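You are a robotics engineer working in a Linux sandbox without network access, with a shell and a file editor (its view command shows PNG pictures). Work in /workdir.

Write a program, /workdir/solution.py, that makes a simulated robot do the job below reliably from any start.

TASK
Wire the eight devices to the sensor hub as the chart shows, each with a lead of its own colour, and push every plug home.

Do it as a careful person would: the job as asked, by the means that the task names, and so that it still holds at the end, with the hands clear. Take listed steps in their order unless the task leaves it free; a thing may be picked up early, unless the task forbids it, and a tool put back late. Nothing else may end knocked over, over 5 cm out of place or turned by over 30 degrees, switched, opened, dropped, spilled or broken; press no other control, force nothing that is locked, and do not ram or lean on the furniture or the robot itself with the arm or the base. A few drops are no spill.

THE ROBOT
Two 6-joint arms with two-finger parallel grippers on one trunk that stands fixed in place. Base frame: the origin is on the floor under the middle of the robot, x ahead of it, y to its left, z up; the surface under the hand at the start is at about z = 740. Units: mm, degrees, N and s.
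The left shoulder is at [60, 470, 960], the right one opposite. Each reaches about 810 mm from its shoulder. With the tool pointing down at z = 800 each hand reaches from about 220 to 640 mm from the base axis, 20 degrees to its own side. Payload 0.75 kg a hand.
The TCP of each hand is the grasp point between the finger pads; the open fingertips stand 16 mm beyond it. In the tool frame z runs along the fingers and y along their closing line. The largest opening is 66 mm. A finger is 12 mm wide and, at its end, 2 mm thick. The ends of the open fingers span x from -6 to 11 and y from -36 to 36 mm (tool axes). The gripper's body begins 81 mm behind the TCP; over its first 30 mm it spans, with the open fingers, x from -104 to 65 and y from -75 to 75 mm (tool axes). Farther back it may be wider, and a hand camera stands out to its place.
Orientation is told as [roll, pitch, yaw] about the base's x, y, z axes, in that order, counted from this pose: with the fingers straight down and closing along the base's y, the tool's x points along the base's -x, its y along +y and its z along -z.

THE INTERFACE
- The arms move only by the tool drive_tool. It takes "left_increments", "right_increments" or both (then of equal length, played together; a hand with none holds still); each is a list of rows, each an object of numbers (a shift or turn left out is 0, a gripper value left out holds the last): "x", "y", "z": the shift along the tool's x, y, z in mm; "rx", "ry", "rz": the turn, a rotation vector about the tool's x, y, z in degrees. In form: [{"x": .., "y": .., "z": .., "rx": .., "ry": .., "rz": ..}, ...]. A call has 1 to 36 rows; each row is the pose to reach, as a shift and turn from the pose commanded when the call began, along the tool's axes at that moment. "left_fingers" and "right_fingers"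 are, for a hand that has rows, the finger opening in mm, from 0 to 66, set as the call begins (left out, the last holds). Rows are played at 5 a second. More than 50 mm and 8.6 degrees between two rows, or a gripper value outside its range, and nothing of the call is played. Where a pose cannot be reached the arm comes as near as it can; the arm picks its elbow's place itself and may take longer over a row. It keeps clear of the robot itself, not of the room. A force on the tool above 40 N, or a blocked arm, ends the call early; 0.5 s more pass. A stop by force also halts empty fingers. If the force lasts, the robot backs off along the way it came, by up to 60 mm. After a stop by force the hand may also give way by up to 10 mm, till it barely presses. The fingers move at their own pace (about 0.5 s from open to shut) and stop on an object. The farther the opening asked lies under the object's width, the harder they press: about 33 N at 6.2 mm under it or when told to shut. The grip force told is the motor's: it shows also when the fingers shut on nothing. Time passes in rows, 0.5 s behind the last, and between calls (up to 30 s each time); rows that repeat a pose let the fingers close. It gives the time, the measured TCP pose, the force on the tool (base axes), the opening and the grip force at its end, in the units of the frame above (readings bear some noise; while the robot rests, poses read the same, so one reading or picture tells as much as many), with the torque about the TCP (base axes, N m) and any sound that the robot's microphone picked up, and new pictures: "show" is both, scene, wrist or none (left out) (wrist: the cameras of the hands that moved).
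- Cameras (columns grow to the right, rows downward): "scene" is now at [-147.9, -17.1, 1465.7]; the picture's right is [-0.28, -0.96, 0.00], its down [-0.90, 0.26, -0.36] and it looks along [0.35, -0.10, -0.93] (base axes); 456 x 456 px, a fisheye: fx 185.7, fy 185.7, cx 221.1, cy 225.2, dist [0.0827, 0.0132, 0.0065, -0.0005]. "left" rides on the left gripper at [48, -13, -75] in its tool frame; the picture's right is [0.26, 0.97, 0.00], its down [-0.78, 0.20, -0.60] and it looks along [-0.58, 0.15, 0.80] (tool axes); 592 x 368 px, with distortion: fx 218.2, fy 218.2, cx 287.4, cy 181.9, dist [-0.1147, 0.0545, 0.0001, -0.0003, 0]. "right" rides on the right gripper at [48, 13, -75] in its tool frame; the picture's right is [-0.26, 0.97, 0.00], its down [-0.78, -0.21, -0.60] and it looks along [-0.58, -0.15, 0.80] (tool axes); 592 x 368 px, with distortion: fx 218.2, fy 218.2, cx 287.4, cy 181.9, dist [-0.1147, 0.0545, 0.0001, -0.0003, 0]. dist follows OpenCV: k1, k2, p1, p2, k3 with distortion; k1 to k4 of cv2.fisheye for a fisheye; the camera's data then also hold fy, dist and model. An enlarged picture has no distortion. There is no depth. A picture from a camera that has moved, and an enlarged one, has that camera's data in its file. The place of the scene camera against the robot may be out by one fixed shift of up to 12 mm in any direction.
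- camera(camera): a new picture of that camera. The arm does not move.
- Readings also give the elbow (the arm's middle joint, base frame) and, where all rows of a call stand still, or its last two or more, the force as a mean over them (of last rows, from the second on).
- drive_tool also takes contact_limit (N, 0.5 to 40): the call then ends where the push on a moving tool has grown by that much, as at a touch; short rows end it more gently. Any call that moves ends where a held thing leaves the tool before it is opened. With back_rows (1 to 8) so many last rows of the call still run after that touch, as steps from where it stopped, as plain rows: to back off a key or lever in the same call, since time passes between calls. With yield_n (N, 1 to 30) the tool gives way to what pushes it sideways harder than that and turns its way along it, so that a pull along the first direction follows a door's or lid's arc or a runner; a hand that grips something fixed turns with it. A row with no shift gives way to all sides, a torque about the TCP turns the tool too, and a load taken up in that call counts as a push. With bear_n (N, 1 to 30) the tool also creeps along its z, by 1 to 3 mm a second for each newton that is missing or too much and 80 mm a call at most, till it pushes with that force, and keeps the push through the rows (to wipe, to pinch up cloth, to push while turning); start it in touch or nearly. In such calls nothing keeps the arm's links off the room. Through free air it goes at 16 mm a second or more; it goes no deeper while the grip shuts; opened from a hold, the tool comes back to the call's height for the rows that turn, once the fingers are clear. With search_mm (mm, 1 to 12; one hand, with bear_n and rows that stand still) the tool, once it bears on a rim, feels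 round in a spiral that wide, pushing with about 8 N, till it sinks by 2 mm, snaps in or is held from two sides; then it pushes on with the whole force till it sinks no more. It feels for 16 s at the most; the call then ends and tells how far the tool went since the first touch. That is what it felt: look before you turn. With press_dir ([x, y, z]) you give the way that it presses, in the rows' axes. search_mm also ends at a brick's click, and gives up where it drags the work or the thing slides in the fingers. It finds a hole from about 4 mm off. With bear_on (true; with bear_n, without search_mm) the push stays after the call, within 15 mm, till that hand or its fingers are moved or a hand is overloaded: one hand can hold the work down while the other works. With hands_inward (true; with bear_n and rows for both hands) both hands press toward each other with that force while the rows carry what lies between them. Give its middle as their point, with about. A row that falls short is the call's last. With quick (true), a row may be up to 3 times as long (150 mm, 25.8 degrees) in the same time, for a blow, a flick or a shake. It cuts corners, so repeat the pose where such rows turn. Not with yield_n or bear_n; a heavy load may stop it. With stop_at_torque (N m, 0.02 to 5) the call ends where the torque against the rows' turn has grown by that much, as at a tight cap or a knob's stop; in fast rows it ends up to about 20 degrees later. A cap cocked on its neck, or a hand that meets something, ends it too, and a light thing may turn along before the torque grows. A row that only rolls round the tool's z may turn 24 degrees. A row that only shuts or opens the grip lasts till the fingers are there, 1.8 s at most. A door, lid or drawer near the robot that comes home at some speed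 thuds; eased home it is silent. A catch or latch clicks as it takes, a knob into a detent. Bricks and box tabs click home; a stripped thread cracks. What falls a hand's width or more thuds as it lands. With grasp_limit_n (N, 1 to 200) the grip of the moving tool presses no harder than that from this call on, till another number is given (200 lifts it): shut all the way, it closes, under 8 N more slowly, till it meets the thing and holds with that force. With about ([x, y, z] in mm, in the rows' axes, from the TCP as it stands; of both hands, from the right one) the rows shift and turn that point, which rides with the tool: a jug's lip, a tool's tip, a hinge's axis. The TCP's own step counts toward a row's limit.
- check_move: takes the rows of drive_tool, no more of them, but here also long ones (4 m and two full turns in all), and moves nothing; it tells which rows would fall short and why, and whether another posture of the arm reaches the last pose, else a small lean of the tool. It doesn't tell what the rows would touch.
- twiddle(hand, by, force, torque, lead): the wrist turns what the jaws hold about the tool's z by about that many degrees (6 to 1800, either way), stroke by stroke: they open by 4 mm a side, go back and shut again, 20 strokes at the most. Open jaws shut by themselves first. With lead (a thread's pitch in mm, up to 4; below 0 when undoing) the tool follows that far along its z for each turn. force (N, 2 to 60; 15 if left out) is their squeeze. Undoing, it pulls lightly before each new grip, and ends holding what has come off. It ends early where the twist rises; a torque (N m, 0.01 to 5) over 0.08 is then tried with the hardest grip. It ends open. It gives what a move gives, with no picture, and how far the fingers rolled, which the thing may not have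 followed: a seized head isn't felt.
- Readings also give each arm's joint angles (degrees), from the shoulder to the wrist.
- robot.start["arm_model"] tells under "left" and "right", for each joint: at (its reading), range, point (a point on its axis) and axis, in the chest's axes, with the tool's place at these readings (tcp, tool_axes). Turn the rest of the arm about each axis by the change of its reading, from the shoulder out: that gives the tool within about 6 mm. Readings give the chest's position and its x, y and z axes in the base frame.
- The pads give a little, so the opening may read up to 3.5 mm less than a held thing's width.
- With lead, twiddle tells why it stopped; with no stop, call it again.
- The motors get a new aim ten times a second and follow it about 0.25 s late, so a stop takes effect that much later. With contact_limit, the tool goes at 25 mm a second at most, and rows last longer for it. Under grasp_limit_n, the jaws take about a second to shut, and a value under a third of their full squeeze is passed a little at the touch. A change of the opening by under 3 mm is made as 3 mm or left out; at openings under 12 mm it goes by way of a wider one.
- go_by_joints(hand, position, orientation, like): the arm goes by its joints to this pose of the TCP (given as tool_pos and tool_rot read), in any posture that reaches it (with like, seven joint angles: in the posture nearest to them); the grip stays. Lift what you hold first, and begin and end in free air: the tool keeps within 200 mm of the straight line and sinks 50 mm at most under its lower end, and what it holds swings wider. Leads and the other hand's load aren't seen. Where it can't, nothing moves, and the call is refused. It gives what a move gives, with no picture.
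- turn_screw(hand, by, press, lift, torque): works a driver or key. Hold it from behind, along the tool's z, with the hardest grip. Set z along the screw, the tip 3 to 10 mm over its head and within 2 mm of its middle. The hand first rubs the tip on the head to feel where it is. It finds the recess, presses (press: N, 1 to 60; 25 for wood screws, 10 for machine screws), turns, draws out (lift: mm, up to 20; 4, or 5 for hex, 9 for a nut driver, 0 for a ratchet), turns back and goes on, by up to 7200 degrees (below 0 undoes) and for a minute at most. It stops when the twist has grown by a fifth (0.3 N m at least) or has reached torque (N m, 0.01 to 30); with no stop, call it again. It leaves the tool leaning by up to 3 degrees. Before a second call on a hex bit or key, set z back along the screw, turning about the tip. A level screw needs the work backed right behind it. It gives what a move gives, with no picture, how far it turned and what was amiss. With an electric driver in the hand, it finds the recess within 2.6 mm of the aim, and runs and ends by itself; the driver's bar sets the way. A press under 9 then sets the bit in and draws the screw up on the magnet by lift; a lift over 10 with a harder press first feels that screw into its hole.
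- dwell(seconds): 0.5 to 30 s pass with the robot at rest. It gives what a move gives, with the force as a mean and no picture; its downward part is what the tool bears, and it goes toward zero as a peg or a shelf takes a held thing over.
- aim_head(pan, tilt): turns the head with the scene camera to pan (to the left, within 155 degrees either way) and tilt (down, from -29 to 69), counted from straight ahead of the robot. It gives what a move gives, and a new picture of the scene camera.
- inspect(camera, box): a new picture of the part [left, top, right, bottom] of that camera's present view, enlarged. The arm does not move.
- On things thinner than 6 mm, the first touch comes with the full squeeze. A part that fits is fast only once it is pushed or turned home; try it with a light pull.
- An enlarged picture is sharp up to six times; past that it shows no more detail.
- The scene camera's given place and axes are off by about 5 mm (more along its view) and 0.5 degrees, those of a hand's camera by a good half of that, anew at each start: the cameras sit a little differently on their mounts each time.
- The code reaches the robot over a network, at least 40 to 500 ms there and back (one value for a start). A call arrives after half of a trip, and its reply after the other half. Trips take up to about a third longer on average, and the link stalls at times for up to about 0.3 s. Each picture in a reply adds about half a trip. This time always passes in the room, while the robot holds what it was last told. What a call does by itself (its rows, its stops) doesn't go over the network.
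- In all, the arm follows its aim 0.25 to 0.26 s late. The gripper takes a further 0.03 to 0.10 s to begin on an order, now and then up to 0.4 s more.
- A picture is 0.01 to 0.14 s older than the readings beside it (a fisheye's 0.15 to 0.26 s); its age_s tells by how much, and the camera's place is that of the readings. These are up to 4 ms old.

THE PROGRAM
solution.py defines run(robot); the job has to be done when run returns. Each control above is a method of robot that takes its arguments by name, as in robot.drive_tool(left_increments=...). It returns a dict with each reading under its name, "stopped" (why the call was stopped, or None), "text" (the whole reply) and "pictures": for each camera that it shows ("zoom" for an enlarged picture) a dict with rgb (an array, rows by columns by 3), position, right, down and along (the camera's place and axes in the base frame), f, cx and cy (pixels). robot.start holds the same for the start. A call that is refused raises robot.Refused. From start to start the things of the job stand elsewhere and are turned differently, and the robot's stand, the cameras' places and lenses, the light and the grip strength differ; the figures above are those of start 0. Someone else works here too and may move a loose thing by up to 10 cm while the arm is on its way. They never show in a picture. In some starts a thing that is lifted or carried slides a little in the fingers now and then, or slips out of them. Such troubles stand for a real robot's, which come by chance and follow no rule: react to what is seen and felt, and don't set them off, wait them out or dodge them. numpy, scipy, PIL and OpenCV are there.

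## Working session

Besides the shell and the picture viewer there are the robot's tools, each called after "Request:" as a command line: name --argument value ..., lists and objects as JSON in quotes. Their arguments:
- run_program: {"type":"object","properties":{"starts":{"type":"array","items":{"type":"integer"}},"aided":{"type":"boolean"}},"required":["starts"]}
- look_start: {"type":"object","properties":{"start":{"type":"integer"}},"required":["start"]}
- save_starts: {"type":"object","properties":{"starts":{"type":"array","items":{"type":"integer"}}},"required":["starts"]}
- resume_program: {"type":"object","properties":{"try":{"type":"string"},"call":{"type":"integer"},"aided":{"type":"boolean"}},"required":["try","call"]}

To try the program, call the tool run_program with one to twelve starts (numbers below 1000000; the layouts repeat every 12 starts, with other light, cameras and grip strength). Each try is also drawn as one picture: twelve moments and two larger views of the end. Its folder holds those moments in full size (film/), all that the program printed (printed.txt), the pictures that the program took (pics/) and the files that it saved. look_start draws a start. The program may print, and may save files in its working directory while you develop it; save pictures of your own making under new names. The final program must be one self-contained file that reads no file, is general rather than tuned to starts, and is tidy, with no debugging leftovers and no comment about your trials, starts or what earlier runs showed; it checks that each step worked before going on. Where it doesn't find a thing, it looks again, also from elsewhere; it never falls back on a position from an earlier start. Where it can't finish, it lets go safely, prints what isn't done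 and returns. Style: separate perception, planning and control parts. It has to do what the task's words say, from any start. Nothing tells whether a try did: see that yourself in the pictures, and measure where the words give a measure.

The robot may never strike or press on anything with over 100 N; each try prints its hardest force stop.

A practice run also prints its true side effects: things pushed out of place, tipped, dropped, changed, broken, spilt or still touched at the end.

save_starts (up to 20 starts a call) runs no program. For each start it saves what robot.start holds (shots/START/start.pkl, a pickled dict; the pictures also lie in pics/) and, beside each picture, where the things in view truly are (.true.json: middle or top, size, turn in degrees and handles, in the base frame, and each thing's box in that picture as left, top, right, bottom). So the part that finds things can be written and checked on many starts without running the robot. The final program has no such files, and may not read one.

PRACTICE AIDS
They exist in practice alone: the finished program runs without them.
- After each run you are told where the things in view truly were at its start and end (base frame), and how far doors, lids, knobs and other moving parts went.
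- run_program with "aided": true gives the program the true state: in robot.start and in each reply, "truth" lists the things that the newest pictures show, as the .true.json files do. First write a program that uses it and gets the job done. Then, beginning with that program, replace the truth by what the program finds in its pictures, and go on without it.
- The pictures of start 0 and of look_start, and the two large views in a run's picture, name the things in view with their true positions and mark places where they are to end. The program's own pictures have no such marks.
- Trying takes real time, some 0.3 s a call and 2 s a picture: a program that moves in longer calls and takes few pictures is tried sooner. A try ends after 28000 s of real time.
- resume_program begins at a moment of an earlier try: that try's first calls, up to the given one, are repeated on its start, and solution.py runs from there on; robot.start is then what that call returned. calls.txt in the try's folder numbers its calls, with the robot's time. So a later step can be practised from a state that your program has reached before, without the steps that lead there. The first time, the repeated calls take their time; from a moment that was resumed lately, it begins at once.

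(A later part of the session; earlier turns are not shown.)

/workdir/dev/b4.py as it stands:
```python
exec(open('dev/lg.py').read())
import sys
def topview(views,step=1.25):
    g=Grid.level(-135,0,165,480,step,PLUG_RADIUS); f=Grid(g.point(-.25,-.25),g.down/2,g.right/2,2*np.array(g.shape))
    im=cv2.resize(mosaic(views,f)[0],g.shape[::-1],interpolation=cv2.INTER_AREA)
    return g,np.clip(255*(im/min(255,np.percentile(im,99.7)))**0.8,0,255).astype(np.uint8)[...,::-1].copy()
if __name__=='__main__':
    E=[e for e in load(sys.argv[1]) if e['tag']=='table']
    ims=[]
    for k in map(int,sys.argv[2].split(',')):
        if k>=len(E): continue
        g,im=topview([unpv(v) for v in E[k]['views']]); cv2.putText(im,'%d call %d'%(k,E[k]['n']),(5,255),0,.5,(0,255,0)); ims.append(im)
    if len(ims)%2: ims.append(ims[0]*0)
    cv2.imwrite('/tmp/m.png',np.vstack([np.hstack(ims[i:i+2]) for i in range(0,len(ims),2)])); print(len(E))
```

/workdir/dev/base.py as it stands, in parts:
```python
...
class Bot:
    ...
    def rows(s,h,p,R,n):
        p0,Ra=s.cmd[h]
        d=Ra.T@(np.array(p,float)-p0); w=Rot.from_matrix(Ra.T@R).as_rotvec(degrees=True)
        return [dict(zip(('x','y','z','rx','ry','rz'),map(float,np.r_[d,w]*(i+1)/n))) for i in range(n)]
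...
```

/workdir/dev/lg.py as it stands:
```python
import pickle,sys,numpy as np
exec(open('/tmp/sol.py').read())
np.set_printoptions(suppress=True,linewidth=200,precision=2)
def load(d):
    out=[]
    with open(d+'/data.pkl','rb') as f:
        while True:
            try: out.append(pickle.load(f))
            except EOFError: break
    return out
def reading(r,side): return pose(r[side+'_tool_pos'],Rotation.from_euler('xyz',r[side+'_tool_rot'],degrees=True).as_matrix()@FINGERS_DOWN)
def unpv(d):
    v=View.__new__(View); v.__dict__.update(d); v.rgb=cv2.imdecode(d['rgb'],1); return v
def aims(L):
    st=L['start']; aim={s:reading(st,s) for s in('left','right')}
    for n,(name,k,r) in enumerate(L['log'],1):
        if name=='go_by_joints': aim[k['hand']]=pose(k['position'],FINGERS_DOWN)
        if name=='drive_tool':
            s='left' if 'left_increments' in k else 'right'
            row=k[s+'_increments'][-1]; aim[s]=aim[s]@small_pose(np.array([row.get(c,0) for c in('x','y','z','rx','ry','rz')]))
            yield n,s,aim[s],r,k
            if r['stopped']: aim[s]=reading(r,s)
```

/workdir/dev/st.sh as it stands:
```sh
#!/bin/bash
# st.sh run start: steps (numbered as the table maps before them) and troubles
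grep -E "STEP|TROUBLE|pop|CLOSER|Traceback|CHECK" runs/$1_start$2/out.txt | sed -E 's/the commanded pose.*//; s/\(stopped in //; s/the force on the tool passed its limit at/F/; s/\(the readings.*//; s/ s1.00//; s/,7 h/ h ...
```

Request:
run_program --starts '[54,55,56,57,58,59,60,61,62,63,64,65]'

```text
start 54: the program ran to its end; ended at 1786 s after 1175 calls; force stops 1, the hardest at 40 N; side effects: none; picture: runs/025_start54/film.png
truly, at the start (base frame, mm): yellow lead middle [293.0, 362.0, 743.0]; yellow plug middle [418.0, 354.0, 747.0], turned -104.0 degrees; yellow plug middle [407.0, 309.0, 747.0], turned -104.0 degrees; grey lead middle [276.0, 226.0, 743.0]; grey plug middle [398.0, 264.0, 747.0], turned -83.0 degrees; grey plug middle [404.0, 218.0, 747.0], turned -83.0 degrees; yellow lead middle [337.0, 148.0, 744.0]; yellow plug middle [463.0, 179.0, 747.0], turned -85.0 degrees; yellow plug middle [464.0, 139.0, 747.0], turned -85.0 degrees; grey lead middle [284.0, 90.0, 745.0]; grey plug middle [402.0, 62.0, 747.0], turned -118.0 degrees; grey plug middle [390.0, 15.0, 747.0], turned -115.0 degrees; grey lead middle [346.0, -55.0, 743.0]; yellow lead middle [339.0, -149.0, 743.0]; yellow plug middle [468.0, -141.0, 747.0], turned -97.0 degrees; yellow plug middle [463.0, -187.0, 747.0], turned -97.0 degrees
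truly, at the end (base frame, mm): yellow lead middle [441.0, 217.0, 771.0]; yellow plug middle [528.0, 375.0, 782.0], turned -90.0 degrees; yellow plug middle [528.0, 60.0, 783.0], turned -91.0 degrees; grey lead middle [438.0, 146.0, 770.0]; grey plug middle [528.0, 305.0, 782.0], turned -89.0 degrees; grey plug middle [528.0, -12.0, 783.0], turned -90.0 degrees; yellow lead middle [427.0, 93.0, 766.0]; yellow plug middle [528.0, 235.0, 782.0], turned -89.0 degrees; yellow plug middle [528.0, -47.0, 782.0], turned -92.0 degrees; grey lead middle [408.0, 130.0, 760.0]; grey plug middle [529.0, 165.0, 782.0], turned -90.0 degrees; grey plug middle [528.0, 96.0, 782.0], turned -90.0 degrees; grey lead middle [423.0, -100.0, 761.0]; grey plug middle [528.0, 24.0, 782.0], turned -90.0 degrees; grey plug middle [528.0, -225.0, 782.0], turned -90.0 degrees; yellow lead middle [407.0, -224.0, 760.0]
Trying again: the fingers landed on something.
Trying again: the fingers landed on something.
Trying again: the fingers landed on something.
Trying again: the fingers missed a plug.
Trying again: a plug has shifted in the fingers.
Trying again: the right arm was stopped (stopped in row 3 (right hand): the force on the tool passed its limit at 40 N (the readings are from after the stop); the commanded pose is now the measured one).
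8 of 8 devices are wired.

start 55: the program ran to its end; ended at 2036 s after 1182 calls; force stops 1, the hardest at 40 N; side effects: none; picture: runs/025_start55/film.png
truly, at the start (base frame, mm): yellow lead middle [305.0, 363.0, 743.0]; yellow plug middle [430.0, 378.0, 747.0], turned -93.0 degrees; yellow plug middle [427.0, 332.0, 747.0], turned -93.0 degrees; grey lead middle [347.0, 257.0, 743.0]; grey plug middle [474.0, 243.0, 747.0], turned -107.0 degrees; grey plug middle [460.0, 199.0, 747.0], turned -107.0 degrees; yellow lead middle [355.0, 109.0, 744.0]; yellow plug middle [485.0, 135.0, 747.0], turned -91.0 degrees; yellow plug middle [479.0, 93.0, 747.0], turned -83.0 degrees; grey lead middle [370.0, 45.0, 744.0]; grey plug middle [494.0, 29.0, 747.0], turned -107.0 degrees; grey plug middle [484.0, -8.0, 747.0], turned -105.0 degrees; grey lead middle [343.0, -58.0, 743.0]; grey plug middle [471.0, -56.0, 747.0], turned -99.0 degrees; grey plug middle [464.0, -102.0, 747.0], turned -99.0 degrees; yellow lead middle [295.0, -152.0, 743.0]
truly, at the end (base frame, mm): yellow lead middle [446.0, 214.0, 775.0]; yellow plug middle [528.0, 375.0, 782.0], turned -79.0 degrees; yellow plug middle [528.0, 60.0, 782.0], turned -90.0 degrees; grey lead middle [442.0, 156.0, 774.0]; grey plug middle [528.0, 305.0, 782.0], turned -90.0 degrees; grey plug middle [528.0, -12.0, 782.0], turned -91.0 degrees; yellow lead middle [430.0, 94.0, 758.0]; yellow plug middle [528.0, 235.0, 781.0], turned -91.0 degrees; yellow plug middle [528.0, -48.0, 783.0], turned -90.0 degrees; grey lead middle [441.0, 82.0, 769.0]; grey plug middle [528.0, 165.0, 782.0], turned -89.0 degrees; grey plug middle [528.0, 96.0, 782.0], turned -90.0 degrees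; grey lead middle [423.0, -100.0, 761.0]; grey plug middle [528.0, 24.0, 782.0], turned -90.0 degrees; grey plug middle [528.0, -225.0, 782.0], turned -90.0 degrees; yellow lead middle [407.0, -224.0, 760.0]
Trying again: the right arm was stopped (stopped in row 1 (right hand): the force on the tool passed its limit at 40 N (the readings are from after the stop); the commanded pose is now the measured one).
Trying again: a plug has shifted in the fingers.
solution.py:973: RuntimeWarning: invalid value encountered in arccos
  curves.append(surface(along, radius, sign * np.arccos(radius / np.linalg.norm(offset))))
Trying again: the left arm was stopped (stopped in row 6 (left hand): the held thing left the tool; the commanded pose is now the measured one).
Trying again: the fingers landed on something.
Trying again: a cable holds the hand back.
8 of 8 devices are wired.

start 56: the program ran to its end; ended at 1462 s after 946 calls; force stops 0; side effects: none; picture: runs/025_start56/film.png
truly, at the start (base frame, mm): yellow lead middle [339.0, 422.0, 743.0]; yellow plug middle [463.0, 401.0, 747.0], turned -110.0 degrees; yellow plug middle [447.0, 358.0, 747.0], turned -110.0 degrees; grey lead middle [340.0, 296.0, 743.0]; grey plug middle [465.0, 269.0, 747.0], turned -112.0 degrees; grey plug middle [448.0, 227.0, 747.0], turned -112.0 degrees; yellow lead middle [281.0, 171.0, 743.0]; yellow plug middle [410.0, 159.0, 747.0], turned -105.0 degrees; yellow plug middle [398.0, 115.0, 747.0], turned -105.0 degrees; grey lead middle [369.0, 114.0, 744.0]; grey plug middle [482.0, 65.0, 747.0], turned -123.0 degrees; grey lead middle [273.0, -27.0, 743.0]; grey plug middle [401.0, -31.0, 747.0], turned -102.0 degrees; grey plug middle [391.0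, -76.0, 747.0], turned -102.0 degrees; yellow lead middle [358.0, -152.0, 743.0]; yellow plug middle [478.0, -103.0, 747.0], turned -78.0 degrees
truly, at the end (base frame, mm): yellow lead middle [441.0, 217.0, 770.0]; yellow plug middle [528.0, 375.0, 782.0], turned -90.0 degrees; yellow plug middle [528.0, 61.0, 783.0], turned -91.0 degrees; grey lead middle [438.0, 145.0, 768.0]; grey plug middle [528.0, 305.0, 781.0], turned -90.0 degrees; grey plug middle [528.0, -12.0, 782.0], turned -90.0 degrees; yellow lead middle [427.0, 94.0, 764.0]; yellow plug middle [528.0, 235.0, 782.0], turned -89.0 degrees; yellow plug middle [528.0, -47.0, 782.0], turned -91.0 degrees; grey lead middle [409.0, 121.0, 760.0]; grey plug middle [528.0, 165.0, 782.0], turned -90.0 degrees; grey plug middle [528.0, 96.0, 782.0], turned -90.0 degrees; grey lead middle [422.0, -101.0, 760.0]; grey plug middle [528.0, 23.0, 781.0], turned -87.0 degrees; grey plug middle [528.0, -225.0, 782.0], turned -89.0 degrees; yellow lead middle [406.0, -224.0, 760.0]
8 of 8 devices are wired.

start 57: the program ran to its end; ended at 2364 s after 1371 calls; force stops 0; side effects: none; picture: runs/025_start57/film.png
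truly, at the start (base frame, mm): yellow lead middle [279.0, 369.0, 745.0]; yellow plug middle [409.0, 372.0, 747.0], turned -100.0 degrees; yellow plug middle [393.0, 328.0, 747.0], turned -97.0 degrees; grey lead middle [290.0, 298.0, 744.0]; grey plug middle [411.0, 267.0, 747.0], turned -114.0 degrees; grey plug middle [397.0, 223.0, 747.0], turned -115.0 degrees; yellow lead middle [293.0, 85.0, 743.0]; yellow plug middle [407.0, 147.0, 747.0], turned -71.0 degrees; yellow plug middle [421.0, 105.0, 747.0], turned -71.0 degrees; grey lead middle [372.0, 104.0, 749.0]; grey plug middle [496.0, 101.0, 747.0], turned -102.0 degrees; grey plug middle [486.0, 56.0, 747.0], turned -103.0 degrees; grey lead middle [338.0, -149.0, 743.0]; grey plug middle [442.0, -76.0, 747.0], turned -64.0 degrees; grey plug middle [462.0, -117.0, 747.0], turned -64.0 degrees; yellow lead middle [342.0, -227.0, 743.0]
truly, at the end (base frame, mm): yellow lead middle [453.0, 208.0, 787.0]; yellow plug middle [528.0, 374.0, 783.0], turned -87.0 degrees; yellow plug middle [528.0, 61.0, 782.0], turned -91.0 degrees; grey lead middle [450.0, 141.0, 782.0]; grey plug middle [528.0, 304.0, 782.0], turned -87.0 degrees; grey plug middle [527.0, -11.0, 782.0], turned -91.0 degrees; yellow lead middle [446.0, 104.0, 773.0]; yellow plug middle [528.0, 234.0, 781.0], turned 91.0 degrees; yellow plug middle [528.0, -47.0, 782.0], turned 87.0 degrees; grey lead middle [424.0, 101.0, 767.0]; grey plug middle [528.0, 165.0, 782.0], turned -91.0 degrees; grey plug middle [528.0, 96.0, 782.0], turned -90.0 degrees; grey lead middle [422.0, -100.0, 760.0]; grey plug middle [528.0, 24.0, 781.0], turned -89.0 degrees; grey plug middle [528.0, -225.0, 782.0], turned -90.0 degrees; yellow lead middle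 [406.0, -226.0, 761.0]
Trying again: the fingers landed on something.
Trying again: a plug has shifted in the fingers.
Trying again: the fingers missed a plug.
8 of 8 devices are wired.

start 58: the program ran to its end; ended at 1475 s after 800 calls; force stops 0; side effects: none; picture: runs/025_start58/film.png
truly, at the start (base frame, mm): yellow lead middle [349.0, 358.0, 745.0]; yellow plug middle [463.0, 386.0, 748.0], turned 112.0 degrees; yellow plug middle [474.0, 348.0, 747.0], turned 83.0 degrees; grey lead middle [362.0, 276.0, 743.0]; grey plug middle [488.0, 248.0, 747.0], turned -110.0 degrees; grey plug middle [471.0, 213.0, 747.0], turned -110.0 degrees; yellow lead middle [288.0, 130.0, 743.0]; yellow plug middle [417.0, 139.0, 747.0], turned -96.0 degrees; yellow plug middle [413.0, 94.0, 747.0], turned -96.0 degrees; grey lead middle [303.0, 61.0, 743.0]; grey plug middle [428.0, 45.0, 747.0], turned -108.0 degrees; grey plug middle [414.0, 1.0, 747.0], turned -108.0 degrees; grey lead middle [271.0, -98.0, 743.0]; grey plug middle [393.0, -58.0, 747.0], turned -82.0 degrees; grey plug middle [399.0, -104.0, 747.0], turned -82.0 degrees; yellow lead middle [369.0, -162.0, 743.0]
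truly, at the end (base frame, mm): yellow lead middle [310.0, 85.0, 761.0]; yellow plug middle [528.0, 60.0, 783.0], turned 90.0 degrees; yellow plug middle [145.0, 124.0, 657.0], turned -110.0 degrees; grey lead middle [438.0, 146.0, 770.0]; grey plug middle [528.0, 305.0, 782.0], turned -89.0 degrees; grey plug middle [528.0, -12.0, 782.0], turned -90.0 degrees; yellow lead middle [426.0, 94.0, 767.0]; yellow plug middle [528.0, 235.0, 781.0], turned -90.0 degrees; yellow plug middle [528.0, -47.0, 783.0], turned -91.0 degrees; grey lead middle [408.0, 129.0, 760.0]; grey plug middle [528.0, 165.0, 782.0], turned -90.0 degrees; grey plug middle [528.0, 96.0, 782.0], turned -90.0 degrees; grey lead middle [422.0, -100.0, 762.0]; grey plug middle [529.0, 24.0, 782.0], turned -90.0 degrees; grey plug middle [528.0, -225.0, 782.0], turned -90.0 degrees; yellow lead middle [406.0, -222.0, 762.0]
Trying again: the fingers missed a plug.
Not done: the yellow lead from device 1 from the left to port 2.
7 of 8 devices are wired.

start 59: the program ran to its end; ended at 1635 s after 1063 calls; force stops 0; side effects: none; picture: runs/025_start59/film.png
truly, at the start (base frame, mm): yellow lead middle [367.0, 347.0, 758.0]; yellow plug middle [457.0, 423.0, 747.0], turned 133.0 degrees; yellow plug middle [488.0, 381.0, 747.0], turned 103.0 degrees; grey lead middle [349.0, 299.0, 755.0]; grey plug middle [469.0, 254.0, 747.0], turned 68.0 degrees; grey plug middle [445.0, 222.0, 747.0], turned 51.0 degrees; yellow lead middle [349.0, 157.0, 743.0]; yellow plug middle [476.0, 133.0, 747.0], turned -111.0 degrees; yellow plug middle [460.0, 90.0, 747.0], turned -111.0 degrees; grey lead middle [304.0, 26.0, 743.0]; grey plug middle [430.0, 26.0, 747.0],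 turned -100.0 degrees; grey plug middle [422.0, -19.0, 747.0], turned -100.0 degrees; grey lead middle [302.0, -138.0, 743.0]; grey plug middle [396.0, -71.0, 747.0], turned -74.0 degrees; grey plug middle [437.0, -110.0, 747.0], turned -74.0 degrees; yellow lead middle [327.0, -153.0, 748.0]
truly, at the end (base frame, mm): yellow lead middle [457.0, 217.0, 772.0]; yellow plug middle [528.0, 61.0, 783.0], turned -91.0 degrees; yellow plug middle [529.0, 375.0, 782.0], turned -90.0 degrees; grey lead middle [415.0, 114.0, 758.0]; grey plug middle [470.0, 301.0, 747.0], turned -22.0 degrees; grey plug middle [527.0, -12.0, 782.0], turned -91.0 degrees; yellow lead middle [428.0, 93.0, 762.0]; yellow plug middle [528.0, 235.0, 782.0], turned -91.0 degrees; yellow plug middle [528.0, -47.0, 782.0], turned -92.0 degrees; grey lead middle [408.0, 128.0, 760.0]; grey plug middle [528.0, 165.0, 782.0], turned -90.0 degrees; grey plug middle [528.0, 96.0, 782.0], turned -90.0 degrees; grey lead middle [422.0, -98.0, 760.0]; grey plug middle [528.0, 24.0, 781.0], turned -90.0 degrees; grey plug middle [528.0, -225.0, 782.0], turned -91.0 degrees; yellow lead middle [417.0, -224.0, 766.0]
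Trying again: the fingers missed a plug.
Trying again: the fingers missed a plug.
Trying again: the fingers landed on something.
Trying again: the fingers landed on something.
Trying again: the fingers landed on something.
Trying again: the fingers landed on something.
Trying again: the fingers landed on something.
Trying again: the fingers landed on something.
Trying again: a plug is not where it was seen.
solution.py:973: RuntimeWarning: invalid value encountered in arccos
  curves.append(surface(along, radius, sign * np.arccos(radius / np.linalg.norm(offset))))
Trying again: a plug is not where it was seen.
Not done: the grey lead from device 2 from the left to port 4.
7 of 8 devices are wired.

start 60: the program ran to its end; ended at 1651 s after 938 calls; force stops 0; side effects: none; picture: runs/025_start60/film.png
truly, at the start (base frame, mm): yellow lead middle [328.0, 283.0, 743.0]; yellow plug middle [436.0, 347.0, 747.0], turned -70.0 degrees; yellow plug middle [452.0, 303.0, 747.0], turned -70.0 degrees; grey lead middle [332.0, 206.0, 743.0]; grey plug middle [452.0, 251.0, 747.0], turned -80.0 degrees; grey plug middle [460.0, 206.0, 747.0], turned -80.0 degrees; yellow lead middle [291.0, 91.0, 743.0]; yellow plug middle [413.0, 134.0, 747.0], turned -81.0 degrees; yellow plug middle [421.0, 89.0, 747.0], turned -81.0 degrees; grey lead middle [371.0, 56.0, 744.0]; grey plug middle [478.0, -11.0, 747.0], turned -114.0 degrees; grey lead middle [292.0, -121.0, 743.0]; grey plug middle [408.0, -67.0, 747.0], turned -73.0 degrees; grey plug middle [420.0, -111.0, 747.0], turned -80.0 degrees; yellow lead middle [339.0, -184.0, 743.0]; yellow plug middle [467.0, -151.0, 747.0], turned -85.0 degrees
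truly, at the end (base frame, mm): yellow lead middle [441.0, 217.0, 771.0]; yellow plug middle [528.0, 375.0, 783.0], turned -89.0 degrees; yellow plug middle [528.0, 61.0, 783.0], turned -91.0 degrees; grey lead middle [438.0, 147.0, 768.0]; grey plug middle [528.0, 305.0, 781.0], turned -89.0 degrees; grey plug middle [528.0, -11.0, 783.0], turned -91.0 degrees; yellow lead middle [426.0, 94.0, 765.0]; yellow plug middle [528.0, 235.0, 782.0], turned -90.0 degrees; yellow plug middle [528.0, -47.0, 782.0], turned -92.0 degrees; grey lead middle [408.0, 126.0, 760.0]; grey plug middle [528.0, 165.0, 782.0], turned -90.0 degrees; grey plug middle [528.0, 96.0, 782.0], turned -91.0 degrees; grey lead middle [422.0, -100.0, 761.0]; grey plug middle [528.0, 24.0, 782.0], turned -90.0 degrees; grey plug middle [528.0, -225.0, 782.0], turned -90.0 degrees; yellow lead middle [407.0, -225.0, 761.0]
8 of 8 devices are wired.

start 61: the program ran to its end; ended at 1706 s after 969 calls; force stops 1, the hardest at 40 N; side effects: none; picture: runs/025_start61/film.png
truly, at the start (base frame, mm): yellow lead middle [373.0, 335.0, 743.0]; yellow plug middle [486.0, 389.0, 747.0], turned -75.0 degrees; yellow plug middle [498.0, 344.0, 747.0], turned -75.0 degrees; grey lead middle [298.0, 233.0, 743.0]; grey plug middle [414.0, 287.0, 747.0], turned -75.0 degrees; grey plug middle [425.0, 242.0, 747.0], turned -75.0 degrees; yellow lead middle [359.0, 153.0, 743.0]; yellow plug middle [486.0, 178.0, 747.0], turned -89.0 degrees; yellow plug middle [487.0, 132.0, 747.0], turned -89.0 degrees; grey lead middle [338.0, 51.0, 743.0]; grey plug middle [460.0, 82.0, 747.0], turned -86.0 degrees; grey plug middle [463.0, 36.0, 747.0], turned -86.0 degrees; grey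 lead middle [321.0, -112.0, 744.0]; grey plug middle [449.0, -81.0, 747.0], turned -82.0 degrees; grey plug middle [442.0, -112.0, 747.0], turned -78.0 degrees; yellow lead middle [293.0, -160.0, 744.0]
truly, at the end (base frame, mm): yellow lead middle [441.0, 218.0, 772.0]; yellow plug middle [528.0, 375.0, 783.0], turned -89.0 degrees; yellow plug middle [528.0, 61.0, 783.0], turned -91.0 degrees; grey lead middle [460.0, 174.0, 771.0]; grey plug middle [528.0, 305.0, 781.0], turned -90.0 degrees; grey plug middle [527.0, -10.0, 782.0], turned -94.0 degrees; yellow lead middle [427.0, 93.0, 761.0]; yellow plug middle [528.0, 235.0, 782.0], turned -90.0 degrees; yellow plug middle [528.0, -47.0, 782.0], turned -92.0 degrees; grey lead middle [407.0, 132.0, 762.0]; grey plug middle [528.0, 165.0, 782.0], turned -90.0 degrees; grey plug middle [528.0, 96.0, 782.0], turned -90.0 degrees; grey lead middle [430.0, -99.0, 761.0]; grey plug middle [528.0, 23.0, 782.0], turned -88.0 degrees; grey plug middle [528.0, -225.0, 782.0], turned -90.0 degrees; yellow lead middle [415.0, -195.0, 760.0]
Trying again: the fingers landed on something.
Trying again: a cable holds the hand back.
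Trying again: the left arm was stopped (stopped in row 3 (left hand): the force on the tool passed its limit at 40 N (the readings are from after the stop); the commanded pose is now the measured one).
8 of 8 devices are wired.

start 62: the program ran to its end; ended at 1497 s after 1006 calls; force stops 0; side effects: none; picture: runs/025_start62/film.png
truly, at the start (base frame, mm): yellow lead middle [354.0, 316.0, 743.0]; yellow plug middle [472.0, 359.0, 747.0], turned -81.0 degrees; yellow plug middle [479.0, 313.0, 747.0], turned -80.0 degrees; grey lead middle [291.0, 185.0, 746.0]; grey plug middle [393.0, 267.0, 747.0], turned -60.0 degrees; grey plug middle [414.0, 218.0, 748.0], turned -62.0 degrees; yellow lead middle [303.0, 210.0, 745.0]; yellow plug middle [421.0, 159.0, 747.0], turned -119.0 degrees; yellow plug middle [393.0, 116.0, 747.0], turned -127.0 degrees; grey lead middle [379.0, 12.0, 743.0]; grey plug middle [471.0, 98.0, 747.0], turned -58.0 degrees; grey lead middle [315.0, -135.0, 743.0]; grey plug middle [428.0, -74.0, 747.0], turned -74.0 degrees; grey plug middle [437.0, -109.0, 747.0], turned -67.0 degrees; yellow lead middle [298.0, -206.0, 744.0]; yellow plug middle [428.0, -198.0, 747.0], turned -91.0 degrees
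truly, at the end (base frame, mm): yellow lead middle [441.0, 217.0, 772.0]; yellow plug middle [528.0, 375.0, 782.0], turned -90.0 degrees; yellow plug middle [528.0, 60.0, 783.0], turned -91.0 degrees; grey lead middle [440.0, 143.0, 766.0]; grey plug middle [528.0, 305.0, 782.0], turned -89.0 degrees; grey plug middle [528.0, -12.0, 782.0], turned -90.0 degrees; yellow lead middle [425.0, 94.0, 768.0]; yellow plug middle [528.0, 235.0, 782.0], turned -90.0 degrees; yellow plug middle [528.0, -47.0, 782.0], turned -92.0 degrees; grey lead middle [408.0, 131.0, 758.0]; grey plug middle [528.0, 165.0, 782.0], turned -90.0 degrees; grey plug middle [528.0, 96.0, 782.0], turned -90.0 degrees; grey lead middle [423.0, -100.0, 759.0]; grey plug middle [528.0, 24.0, 781.0], turned -90.0 degrees; grey plug middle [528.0, -225.0, 782.0], turned -90.0 degrees; yellow lead middle [406.0, -226.0, 760.0]
8 of 8 devices are wired.

start 63: the program ran to its end; ended at 1374 s after 907 calls; force stops 0; side effects: none; picture: runs/025_start63/film.png
truly, at the start (base frame, mm): yellow lead middle [373.0, 443.0, 743.0]; yellow plug middle [486.0, 389.0, 747.0], turned -126.0 degrees; yellow plug middle [460.0, 352.0, 747.0], turned -126.0 degrees; grey lead middle [363.0, 272.0, 743.0]; grey plug middle [487.0, 302.0, 747.0], turned -86.0 degrees; grey plug middle [489.0, 257.0, 747.0], turned -87.0 degrees; yellow lead middle [351.0, 176.0, 743.0]; yellow plug middle [475.0, 173.0, 747.0], turned -110.0 degrees; yellow plug middle [475.0, 126.0, 747.0], turned -103.0 degrees; grey lead middle [333.0, 22.0, 743.0]; grey plug middle [451.0, -22.0, 747.0], turned -100.0 degrees; grey lead middle [286.0, -65.0, 743.0]; grey plug middle [413.0, -70.0, 747.0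], turned -102.0 degrees; grey plug middle [404.0, -115.0, 747.0], turned -102.0 degrees; yellow lead middle [358.0, -180.0, 744.0]; yellow plug middle [489.0, -160.0, 747.0], turned -91.0 degrees
truly, at the end (base frame, mm): yellow lead middle [450.0, 216.0, 774.0]; yellow plug middle [528.0, 375.0, 783.0], turned 88.0 degrees; yellow plug middle [528.0, 60.0, 783.0], turned -91.0 degrees; grey lead middle [437.0, 150.0, 766.0]; grey plug middle [528.0, 305.0, 781.0], turned -90.0 degrees; grey plug middle [528.0, -11.0, 782.0], turned -94.0 degrees; yellow lead middle [427.0, 94.0, 763.0]; yellow plug middle [528.0, 235.0, 783.0], turned -90.0 degrees; yellow plug middle [528.0, -47.0, 783.0], turned -92.0 degrees; grey lead middle [408.0, 129.0, 760.0]; grey plug middle [528.0, 165.0, 782.0], turned -90.0 degrees; grey plug middle [528.0, 96.0, 782.0], turned -90.0 degrees; grey lead middle [423.0, -100.0, 759.0]; grey plug middle [528.0, 24.0, 781.0], turned -90.0 degrees; grey plug middle [528.0, -225.0, 783.0], turned -90.0 degrees; yellow lead middle [440.0, -195.0, 767.0]
Trying again: the fingers missed a plug.
Trying again: a plug is not where it was seen.
Trying again: a plug is not where it was seen.
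Trying again: the fingers missed a plug.
Trying again: the fingers missed a plug.
8 of 8 devices are wired.

start 64: the program ran to its end; ended at 1785 s after 1033 calls; force stops 0; side effects: none; picture: runs/025_start64/film.png
truly, at the start (base frame, mm): yellow lead middle [322.0, 289.0, 743.0]; yellow plug middle [431.0, 350.0, 747.0], turned -71.0 degrees; yellow plug middle [446.0, 306.0, 747.0], turned -71.0 degrees; grey lead middle [325.0, 264.0, 748.0]; grey plug middle [444.0, 272.0, 748.0], turned 101.0 degrees; grey plug middle [449.0, 233.0, 747.0], turned 73.0 degrees; yellow lead middle [296.0, 163.0, 743.0]; yellow plug middle [422.0, 145.0, 747.0], turned -108.0 degrees; yellow plug middle [413.0, 106.0, 747.0], turned -108.0 degrees; grey lead middle [279.0, 60.0, 743.0]; grey plug middle [404.0, 43.0, 747.0], turned -109.0 degrees; grey plug middle [389.0, -1.0, 747.0], turned -109.0 degrees; grey lead middle [351.0, -42.0, 743.0]; grey plug middle [476.0, -9.0, 747.0], turned -93.0 degrees; grey plug middle [474.0, -55.0, 747.0], turned -93.0 degrees; yellow lead middle [330.0, -122.0, 743.0]
truly, at the end (base frame, mm): yellow lead middle [441.0, 217.0, 773.0]; yellow plug middle [528.0, 375.0, 783.0], turned -89.0 degrees; yellow plug middle [528.0, 60.0, 783.0], turned -90.0 degrees; grey lead middle [438.0, 148.0, 774.0]; grey plug middle [528.0, -12.0, 783.0], turned 89.0 degrees; grey plug middle [528.0, 305.0, 783.0], turned 90.0 degrees; yellow lead middle [426.0, 94.0, 768.0]; yellow plug middle [528.0, 235.0, 782.0], turned -90.0 degrees; yellow plug middle [528.0, -47.0, 782.0], turned -91.0 degrees; grey lead middle [408.0, 128.0, 761.0]; grey plug middle [528.0, 165.0, 782.0], turned -90.0 degrees; grey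 plug middle [528.0, 96.0, 782.0], turned -90.0 degrees; grey lead middle [422.0, -105.0, 761.0]; grey plug middle [528.0, 24.0, 782.0], turned -90.0 degrees; grey plug middle [528.0, -225.0, 781.0], turned -90.0 degrees; yellow lead middle [406.0, -224.0, 760.0]
Trying again: the fingers landed on something.
Trying again: the fingers landed on something.
Trying again: the fingers landed on something.
Trying again: the fingers landed on something.
Trying again: a plug is not where it was seen.
Trying again: the fingers landed on something.
8 of 8 devices are wired.

start 65: the program ran to its end; ended at 1774 s after 1037 calls; force stops 0; side effects: none; picture: runs/025_start65/film.png
truly, at the start (base frame, mm): yellow lead middle [311.0, 336.0, 743.0]; yellow plug middle [432.0, 370.0, 747.0], turned -85.0 degrees; yellow plug middle [436.0, 324.0, 747.0], turned -85.0 degrees; grey lead middle [369.0, 227.0, 743.0]; grey plug middle [495.0, 249.0, 747.0], turned -90.0 degrees; grey plug middle [495.0, 203.0, 747.0], turned -90.0 degrees; yellow lead middle [336.0, 163.0, 743.0]; yellow plug middle [466.0, 165.0, 747.0], turned -100.0 degrees; yellow plug middle [458.0, 120.0, 747.0], turned -100.0 degrees; grey lead middle [280.0, -19.0, 745.0]; grey plug middle [400.0, 31.0, 747.0], turned -73.0 degrees; grey plug middle [402.0, -16.0, 748.0], turned -79.0 degrees; grey lead middle [333.0, -58.0, 743.0]; grey plug middle [459.0, -71.0, 747.0], turned -105.0 degrees; grey plug middle [448.0, -116.0, 747.0], turned -104.0 degrees; yellow lead middle [283.0, -247.0, 745.0]
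truly, at the end (base frame, mm): yellow lead middle [441.0, 217.0, 771.0]; yellow plug middle [528.0, 375.0, 782.0], turned -90.0 degrees; yellow plug middle [528.0, 60.0, 782.0], turned -91.0 degrees; grey lead middle [438.0, 147.0, 770.0]; grey plug middle [528.0, 305.0, 783.0], turned -90.0 degrees; grey plug middle [528.0, -12.0, 782.0], turned -91.0 degrees; yellow lead middle [426.0, 94.0, 766.0]; yellow plug middle [528.0, 235.0, 781.0], turned -90.0 degrees; yellow plug middle [528.0, -47.0, 782.0], turned -92.0 degrees; grey lead middle [408.0, 126.0, 760.0]; grey plug middle [528.0, 165.0, 782.0], turned -91.0 degrees; grey plug middle [528.0, 96.0, 782.0], turned -91.0 degrees; grey lead middle [422.0, -100.0, 761.0]; grey plug middle [528.0, 24.0, 781.0], turned -89.0 degrees; grey plug middle [528.0, -225.0, 782.0], turned -90.0 degrees; yellow lead middle [406.0, -226.0, 761.0]
8 of 8 devices are wired.
```

```bash
cd /workdir && bash dev/st.sh 025 58 | tail -22; echo; tail -25 runs/025_start58/out.txt | cut -c1-200
```

```text
#18 398 seat 5 R(-100,-7 h53 s0.75) -> 54.0 l28 r0/35 hz 0.0 c2.8
#19 425 seat 6 R(-94,-236 h-1 s0.85) -> -126.0 l25 r0/0 hz 0.0 c0.0
#20 451 seat 6 R(-33,-265 h-30 s0.90) -> -265.0 l36 r0/0 hz 0.0 c2.3
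#21 487 seat 3 L(-120,240 h10 s0.89) -> -18.0 l28 r0/-35 hz 0.0 c3.7
#22 515 seat 3 L(-112,250 h39 s0.89) -> 265.0 l25 r0/0 hz 0.0 c0.0
#23 540 seat 7 R(-117,-324 h2 s0.83) -> -54.0 l16 r0/16 hz 0.0 c1.6
#24 566 seat 7 R(-72,-320 h-49 s0.86) -> -335.0 l25 r0/0 hz 0.0 c0.0
#25 592 seat 2 L(-78,326 h0 s0.80) -> 18.0 l25 r0/-29 hz 0.0 c2.1
#26 617 seat 2 L(-82,296 h52 s0.82) -> 335.0 l25 r0/0 hz 0.0 c0.0
#27 642 seat 1 L(-114,440 h9 s0.82) -> 90.0 l16 r0/-23 hz 1.4 c3.6
     668 CLOSER 380.0
#28 673 lay 1 L(-62,239 h-158 s0.57) -> (-120,404 h50) spot 11 draw 0 l0 r8/0 hz 2.1 c10.0
     683 TROUBLE the fingers missed a plug
     690 CLOSER 239.0
     695 CLOSER 247.5
#29 703 seat 8 R(-90,-408 h10 s0.85) -> -90.0 l16 r0/8 hz 0.0 c1.2
#30 730 seat 8 R(-124,-360 h-60 s0.89) -> -405.0 l25 r0/0 hz 0.0 c0.1
     759 CLOSER 239.0
     764 CLOSER 247.5
     772 CLOSER 239.0
     777 CLOSER 247.5
#31 785 push 3 left [265] -> 265.0 l25 r0/0 hz 0.0 c0.0

765 1406s     move [-272.   247.5  215. ] miss [ 3.12 -0.91  0.49] F [-4.5  6.6 -1.6] trim [ 0.23 -0.22 -0.34] j4 68
767 1408s     move [-186.   247.5  230. ] miss [1.65 3.03 0.1 ] F [-6.4  4.7 -1.8] trim [ 0.23 -0.22 -0.34] j4 61
769 1411s leads 1:[90] (-62,239,7 h-158 s0.00) ?
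772 1411s leads 1:[90] (-62,239,7 h-158 s0.00) ?
772 1411s CLOSER 239.0
773 1424s     move [-272.  239.  215.] miss [ 1.54  4.16 -2.54] F [-4.   7.3 -1.2] trim [ 0.23 -0.22 -0.34] j4 69
775 1426s     move [-186.  239.  230.] miss [ 2.05  3.97 -0.65] F [-5.9  5.9 -1.7] trim [ 0.23 -0.22 -0.34] j4 61
777 1429s leads 1:[90] (-62,239,7 h-158 s0.00) ?
777 1429s CLOSER 247.5
778 1436s     move [-272.   247.5  215. ] miss [ 0.8  -0.2   0.62] F [-3.8  5.8 -1.9] trim [ 0.23 -0.22 -0.34] j4 68
780 1439s     move [-186.   247.5  230. ] miss [2.93 1.54 0.31] F [-5.7  5.9 -0.4] trim [ 0.23 -0.22 -0.34] j4 60
782 1441s leads 1:[90] (-62,239,7 h-158 s0.00) ?
785 1441s leads 1:[90] (-62,239,7 h-158 s0.00) ?
785 1441s OUT [(265.0, np.float64(2.3))]
785 1441s STEP push 3 left [265] -> 265.0 spot 0 draw 0 lean 25 roll 0/0 hazard 0.0 cost 0.0
786 1456s     move [-39.94 265.    80.47] miss [2.33 1.87 1.4 ] F [-6.7  4.   3.1] trim [ 0.   -0.27 -0.45] j4 30
787 1457s     move [-32.33 265.    64.15] miss [1.2  1.28 1.71] F [-7.9  4.9  4. ] trim [-0.13 -0.41 -0.44] j4 29
788 1459s     move [-27.26 265.    53.28] miss [ 0.34  0.63 -1.03] F [-7.7  4.8  3.1] trim [-0.13 -0.41 -0.44] j4 28
790 1462s     press 6 tip [  7.06 264.18  42.87] F [-16.3   4.    3.1] lead 24
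791 1463s     press 12 tip [  7.71 264.45  43.08] F [-21.4   3.1   1.5] lead 35
792 1464s     press 17 tip [  7.92 264.71  43.09] F [-21.3   0.9   2.4] lead 46
793 1466s     press 21 tip [  8.35 265.06  43.16] F [-30.3   3.5   6.8] lead 54
796 1471s     move [-55.73 263.56 118.49] miss [-0.42 -1.08 -3.42] F [ 8.1 -5.2 -4.5] trim [-0.13 -0.41 -0.44] j4 36
800 1474s leads 1:[90] (-62,239,7 h-158 s0.00) ?
800 1474s END
```

```bash
cd /workdir && bash dev/st.sh 025 59
```

```text
#0 48 drag 1 L(-58,410 h11 s0.85) -> (-110,399 h-18) spot -149 draw 0 l0 r0/0 hz 1.2 c2.7
     56 TROUBLE the fingers missed a plug
#1 63 drag 2 L(-104,245 h-31 s0.83) -> (-117,332 h4) spot -151 draw 0 l0 r0/0 hz 0.0 c1.5
     71 TROUBLE the fingers missed a plug
#2 78 drag 1 L(-146,530 h61 s0.62) -> (-137,515 h26) spot -142 draw 0 l0 r0/0 hz 0.0 c2.0
#3 95 lay 2 L(-122,341 h-29 s0.78) -> (-100,368 h-25) l10 r0/0 hz 0.0 c0.4
#4 115 lay 2 L(-168,299 h-40 s0.83) -> (-140,324 h-35) l10 r0/0 hz 0.0 c0.4
#5 133 drag 3 L(-70,164 h-20 s0.90) -> (-92,286 h-0) spot -175 draw 0 l0 r0/0 hz 0.0 c0.0
#6 150 lay 3 L(-106,184 h-30 s0.74) -> (-80,280 h1) l18 r0/0 hz 0.0 c0.8
#7 169 lay 3 L(-92,164 h-20 s0.90) -> (-80,236 h3) l18 r0/0 hz 0.0 c0.8
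#8 188 drag 2 L(-98,368 h-20 s0.82) -> (-104,440 h31) spot -174 draw 0 l0 r0/0 hz 1.5 c3.0
#9 205 drag 1 L(-102,458 h21 s0.85) -> (-104,462 h1) spot -176 draw 0 l0 r0/0 hz 0.0 c0.0
#10 222 drag 2 L(-104,322 h-19 s0.80) -> (-106,305 h-11) spot -174 draw 0 l0 r0/0 hz 0.0 c0.0
#11 241 drag 8 R(-44,-400 h9 s0.85) -> (-96,-473 h-4) spot -175 draw 0 l0 r0/0 hz 0.0 c0.0
#12 257 lay 8 R(-94,-415 h11 s0.83) -> (-90,-452 h-2) l10 r0/0 hz 0.0 c0.4
#13 275 lay 8 R(-94,-373 h11 s0.86) -> (-90,-408 h0) l10 r0/0 hz 0.0 c0.5
#14 294 drag 7 R(-66,-290 h22 s0.81) -> (-91,-364 h0) spot -175 draw 0 l0 r0/0 hz 0.0 c0.0
#15 311 lay 7 R(-96,-312 h18 s0.67) -> (-90,-368 h-2) l10 r0/0 hz 0.8 c1.1
     316 TROUBLE the fingers landed on something
#16 323 lay 7 R(-96,-312 h18 s0.72) -> (-90,-368 h-2) spot -22 draw 0 l10 r0/0 hz 0.0 c1.9
#17 342 lay 7 R(-90,-292 h12 s0.81) -> (-80,-324 h4) l18 r0/0 hz 0.0 c0.8
#18 360 lay 6 R(-96,-158 h-20 s0.90) -> (-60,-100 h-2) l10 r0/0 hz 0.0 c4.0
#19 379 lay 6 R(-69,-116 h-9 s0.72) -> (-70,-44 h12) l10 r0/0 hz 0.1 c1.9
#20 398 drag 6 R(-64,-61 h20 s0.80) -> (-95,-278 h1) spot -167 draw 0 l0 r0/0 hz 0.0 c0.5
#21 415 drag 6 R(-110,-198 h30 s0.77) -> (-101,-252 h21) spot -173 draw 0 l0 r0/0 hz 0.0 c0.0
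#22 432 lay 6 R(-112,-206 h31 s0.74) -> (-100,-280 h0) l10 r0/0 hz 0.0 c0.3
#23 451 lay 6 R(-117,-164 h20 s0.88) -> (-100,-236 h0) l10 r0/0 hz 0.0 c0.4
#24 470 lay 6 R(-82,-256 h2 s0.79) -> (-80,-280 h2) l18 r0/0 hz 0.0 c0.7
     475 TROUBLE the fingers landed on something
#25 482 lay 6 R(-82,-256 h1 s0.79) -> (-80,-280 h1) spot -9 draw 0 l10 r0/0 hz 0.0 c1.5
#26 501 drag 5 R(-184,-108 h42 s0.80) -> (-161,-38 h0) spot -127 draw 0 l0 r0/0 hz 0.0 c3.0
#27 518 seat 4 L(-114,56 h-10 s0.86) -> 195.0 l25 r0/0 hz 0.0 c0.0
#28 545 seat 4 L(-74,-6 h-50 s0.83) -> 126.0 l28 r0/0 hz 0.0 c0.6
#29 571 seat 5 R(-168,-121 h-39 s0.78) -> 54.0 l25 r0/35 hz 0.0 c2.6
#30 601 seat 5 R(-148,-150 h-60 s0.83) -> -195.0 l25 r0/0 hz 0.0 c0.0
#31 628 lay 8 R(-88,-409 h-1 s0.83) -> (-80,-424 h-4) spot -9 draw 0 l10 r0/0 hz 0.0 c4.7
#32 646 seat 6 R(-76,-280 h0 s0.79) -> -126.0 l22 r0/0 hz 0.0 c0.1
#33 674 seat 6 R(-86,-290 h-60 s0.87) -> -265.0 l25 r0/0 hz 0.0 c0.0
#34 701 seat 3 L(-84,236 h10 s0.82) -> -18.0 l28 r0/-35 hz 0.0 c3.9
#35 728 seat 3 L(-57,252 h58 s0.81) -> 265.0 l25 r-8/0 hz 0.0 c1.8
#36 756 seat 7 R(-80,-326 h-0 s0.83) -> -54.0 l19 r0/16 hz 0.0 c0.8
#37 783 seat 7 R(-50,-319 h-51 s0.87) -> -335.0 l25 r8/0 hz 0.0 c1.8
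#38 811 seat 2 L(-104,322 h-2 s0.81) -> 18.0 l28 r0/-29 hz 0.0 c2.3
#39 840 seat 2 L(-81,362 h63 s0.54) -> 335.0 l25 r0/0 hz 0.1 c0.1
     845 TROUBLE the fingers landed on something
#40 852 seat 2 L(-82,359 h67 s0.53) -> 335.0 l25 r0/0 hz 3.0 c3.0
     857 TROUBLE the fingers landed on something
#41 864 seat 2 L(-80,358 h63 s0.61) -> 335.0 l25 r0/0 hz 2.0 c2.0
     869 TROUBLE the fingers landed on something
#42 876 seat 8 R(-69,-422 h-9 s0.83) -> -90.0 l19 r0/8 hz 0.3 c1.2
#43 902 seat 8 R(-110,-334 h-60 s0.84) -> -405.0 l22 r8/0 hz 0.0 c1.8
#44 931 seat 1 L(-99,365 h70 s0.69) -> 90.0 l25 r0/-16 hz 0.1 c0.5
     937 TROUBLE the fingers landed on something
#45 944 lay 1 L(-100,365 h77 s0.69) -> (-140,404 h50) spot -9 draw 0 l10 r0/0 hz 0.2 c2.3
#46 963 seat 1 L(-152,402 h79 s0.87) -> 90.0 l25 r0/-16 hz 0.0 c0.4
#47 990 seat 1 L(-134,317 h89 s0.82) -> 405.0 l25 r0/0 hz 0.0 c0.0
     1019 CLOSER 314.0
     1024 CLOSER 176.5
#48 1032 seat 2 L(-110,132 h0 s0.49) -> 335.0 spot 0 draw 34 l25 r0/0 hz 0.3 c1.2
     1034 TROUBLE a plug is not where it was seen
#49 1041 seat 2 L(-94,131 h0 s0.50) -> 335.0 spot 0 draw 34 l32 r0/0 hz 0.0 c1.9
     1043 TROUBLE a plug is not where it was seen
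     1050 CLOSER 131.0
     1055 CLOSER 176.5
```

```bash
cd /workdir && python dev/b4.py runs/025_start58 26,27,28,29; grep -n "STEP seat 1" -A32 runs/025_start58/out.txt | cut -c1-170 | head -50
```

```text
43
567:642 1161s STEP seat 1 left (-114,440,7 h9 s0.82) -> 90.0 spot 0 draw 0 lean 16 roll 0/-23 hazard 1.4 cost 3.6
568-643 1169s     move [-134.31  436.86   73.89] miss [-0.59 -0.37  1.3 ] F [-6.   1.2  2.6] trim [-0.21 -0.23 -0.5 ] j4 23
569-644 1169s   fit [-0.99 -1.21 -0.7 ] [ 0.26 -1.9  -0.17] z 6.7 score 0.73
570-645 1171s     move [-125.    437.59   37.36] miss [-0.45 -1.18 -0.7 ] F [-6.9  0.8  4.9] trim [-0.08 -0.14 -0.51] j4 16
571-646 1172s     move [-122.81  437.85   29.67] miss [-0.9  -0.82 -1.02] F [-5.5  0.1  4.8] trim [-0.08 -0.14 -0.51] j4 15
572-647 1174s     move [-121.72  437.98   25.83] miss [-0.21  0.03 -0.82] F [-5.2  0.4  4.5] trim [-0.08 -0.14 -0.51] j4 15
573-648 1175s     move [-120.62  438.12   21.98] miss [-0.93 -0.08 -0.87] F [-5.8  0.7  5. ] trim [-0.08 -0.14 -0.51] j4 14
574-649 1176s     move [-119.53  438.25   18.14] miss [-0.23 -0.09 -0.22] F [-5.9  1.   5. ] trim [-0.08 -0.14 -0.51] j4 14
575-650 1178s     move [-118.98  438.31   16.21] miss [-0.1  -0.11 -1.44] F [-8.6  1.4 10.2] trim [-0.08 -0.14 -0.51] j4 14
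576-651 1179s   width 13.3 30.8
577-652 1181s     move [-139.61  435.83   88.69] miss [-0.45 -0.69 -0.94] F [ 7.9 -1.2 -5.1] trim [-0.08 -0.14 -0.51] j4 25
578-653 1187s     move [-47.44  94.26  52.02] miss [1.53 0.02 0.78] F [-10.7   6.7   2.6] trim [-0.14 -0.11 -0.66] j4 29
579-654 1187s   fit [ 0.21 -0.36 -0.38] [0.   0.13 0.52] z 40.3 score 0.74
580-654 1187s   fit [ 0.42 -0.42 -0.59] [-0.    0.2   0.76] z 40.1 score 0.74
581-654 1187s   hole [0.49 0.27] tip [-17.39   1.12  -1.7 ]
582-654 1187s   held dlean -0.5 [0.6  1.14 0.55]
583-655 1189s     move [-40.54  93.87  53.24] miss [1.49 0.27 0.24] F [-11.5   7.2   2.8] trim [-0.22 -0.04 -0.8 ] j4 31
584-656 1190s     move [-36.54  93.87  53.24] miss [ 0.05  0.57 -0.05] F [-10.3   7.1   1.5] trim [-0.25 -0.07 -0.75] j4 32
585-657 1191s     move [-34.04  93.87  53.24] miss [-0.45 -0.31  2.15] F [-11.1   7.1   2.9] trim [-0.22 -0.28 -0.63] j4 32
586-658 1194s     press 9 tip [ 6.33 90.98 42.2 ] F [-18.3   5.9   3.1] lead 45
587-659 1195s     press 14 tip [ 7.73 91.1  42.33] F [-26.7   8.2   1.3] lead 66
588-660 1197s    ! ['heard: snap'] None
589-660 1197s     press 17.5 tip [12.11 91.38 42.7 ] F [-24.4   4.4  -0.6] lead 77
590-664 1204s     move [-37.52 119.98 117.62] miss [-0.2   0.72 -0.38] F [11.  -8.9 -4.5] trim [-0.22 -0.28 -0.63] j4 37
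591-664 1204s SEATED
592-668 1207s leads 1:[90] (-114,458,7 h0 s0.00) ? | 8:(-87,-476,7 h-2 s0.78) (-90,-408,7 h10 s0.85)
593-668 1207s CLOSER 380.0
594-669 1213s     move [-272.  380.  215.] miss [-0.31  2.4  -3.59] F [-5.7  4.1 -2.2] trim [-0.22 -0.28 -0.63] j4 68
595-671 1215s     move [-186.  380.  230.] miss [-1.42  3.34 -3.19] F [-6.9  1.6 -2.5] trim [-0.22 -0.28 -0.63] j4 56
596-673 1218s leads 1:[90] (-62,239,7 h-158 s0.57) | 8:(-87,-476,7 h-2 s0.78) (-90,-408,7 h10 s0.85)
597-673 1218s STEP lay 1 left (-62,239,7 h-158 s0.57) -> (-120,404,7 h50 s1.00) spot 11 draw 0 lean 0 roll 8/0 hazard 2.1 cost 10.0
598-674 1228s     move [-73.87 244.29  75.25] miss [-2.78 -2.93 -0.61] F [1.7 0.  3.7] trim [ 0.11 -0.28 -0.54] j4 48
599-675 1228s   fit [ 3.04  5.45 -0.06] [-2.4   7.35 -0.1 ] z 7.4 score 0.24
```

View /tmp/m.png

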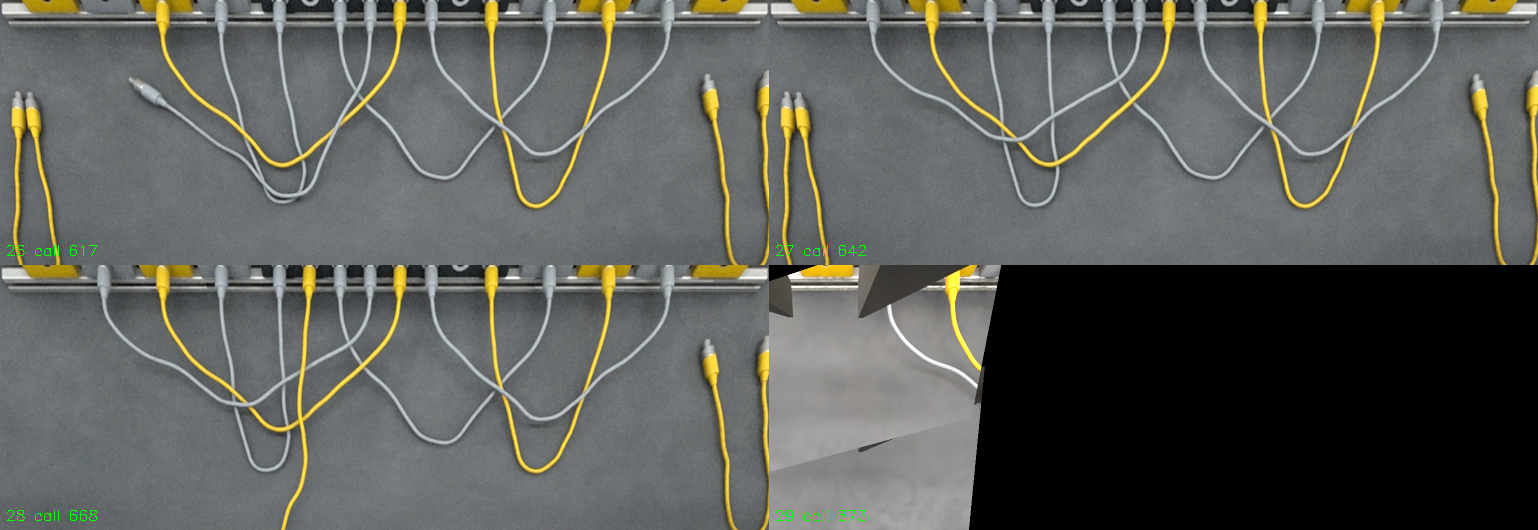

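```bash
cd /workdir && ls runs/025_start58/pics | awk -F_ '$1>=640 && $1<=670' | grep png; python - <<'EOF'
import cv2,glob,numpy as np
fs=[f for f in sorted(glob.glob('runs/025_start58/pics/*.png')) if int(f.split('/')[-1].split('_')[0]) in (644,654,666,667,668)]
print(fs)
ims=[cv2.imread(f) for f in fs]; ims=[cv2.resize(i,(int(i.shape[1]*420/i.shape[0]),420)) for i in ims]
W=1500; rows=[[]]
for i in ims:
    if sum(x.shape[1] for x in rows[-1])+i.shape[1]>W: rows.append([])
    rows[-1].append(i)
cv2.imwrite('/tmp/a.png',np.vstack([np.pad(np.hstack(r),((0,0),(0,W-sum(x.shape[1] for x in r)),(0,0))) for r in rows]))
EOF
python dev/b4.py runs/025_start59 37,38,39,40,42,44,46,48
```

```text
643_zoom.png
644_zoom.png
645_zoom.png
647_zoom.png
657_zoom.png
668_zoom.png
669_zoom.png
670_zoom.png
['runs/025_start58/pics/644_zoom.png', 'runs/025_start58/pics/668_zoom.png']
57
```

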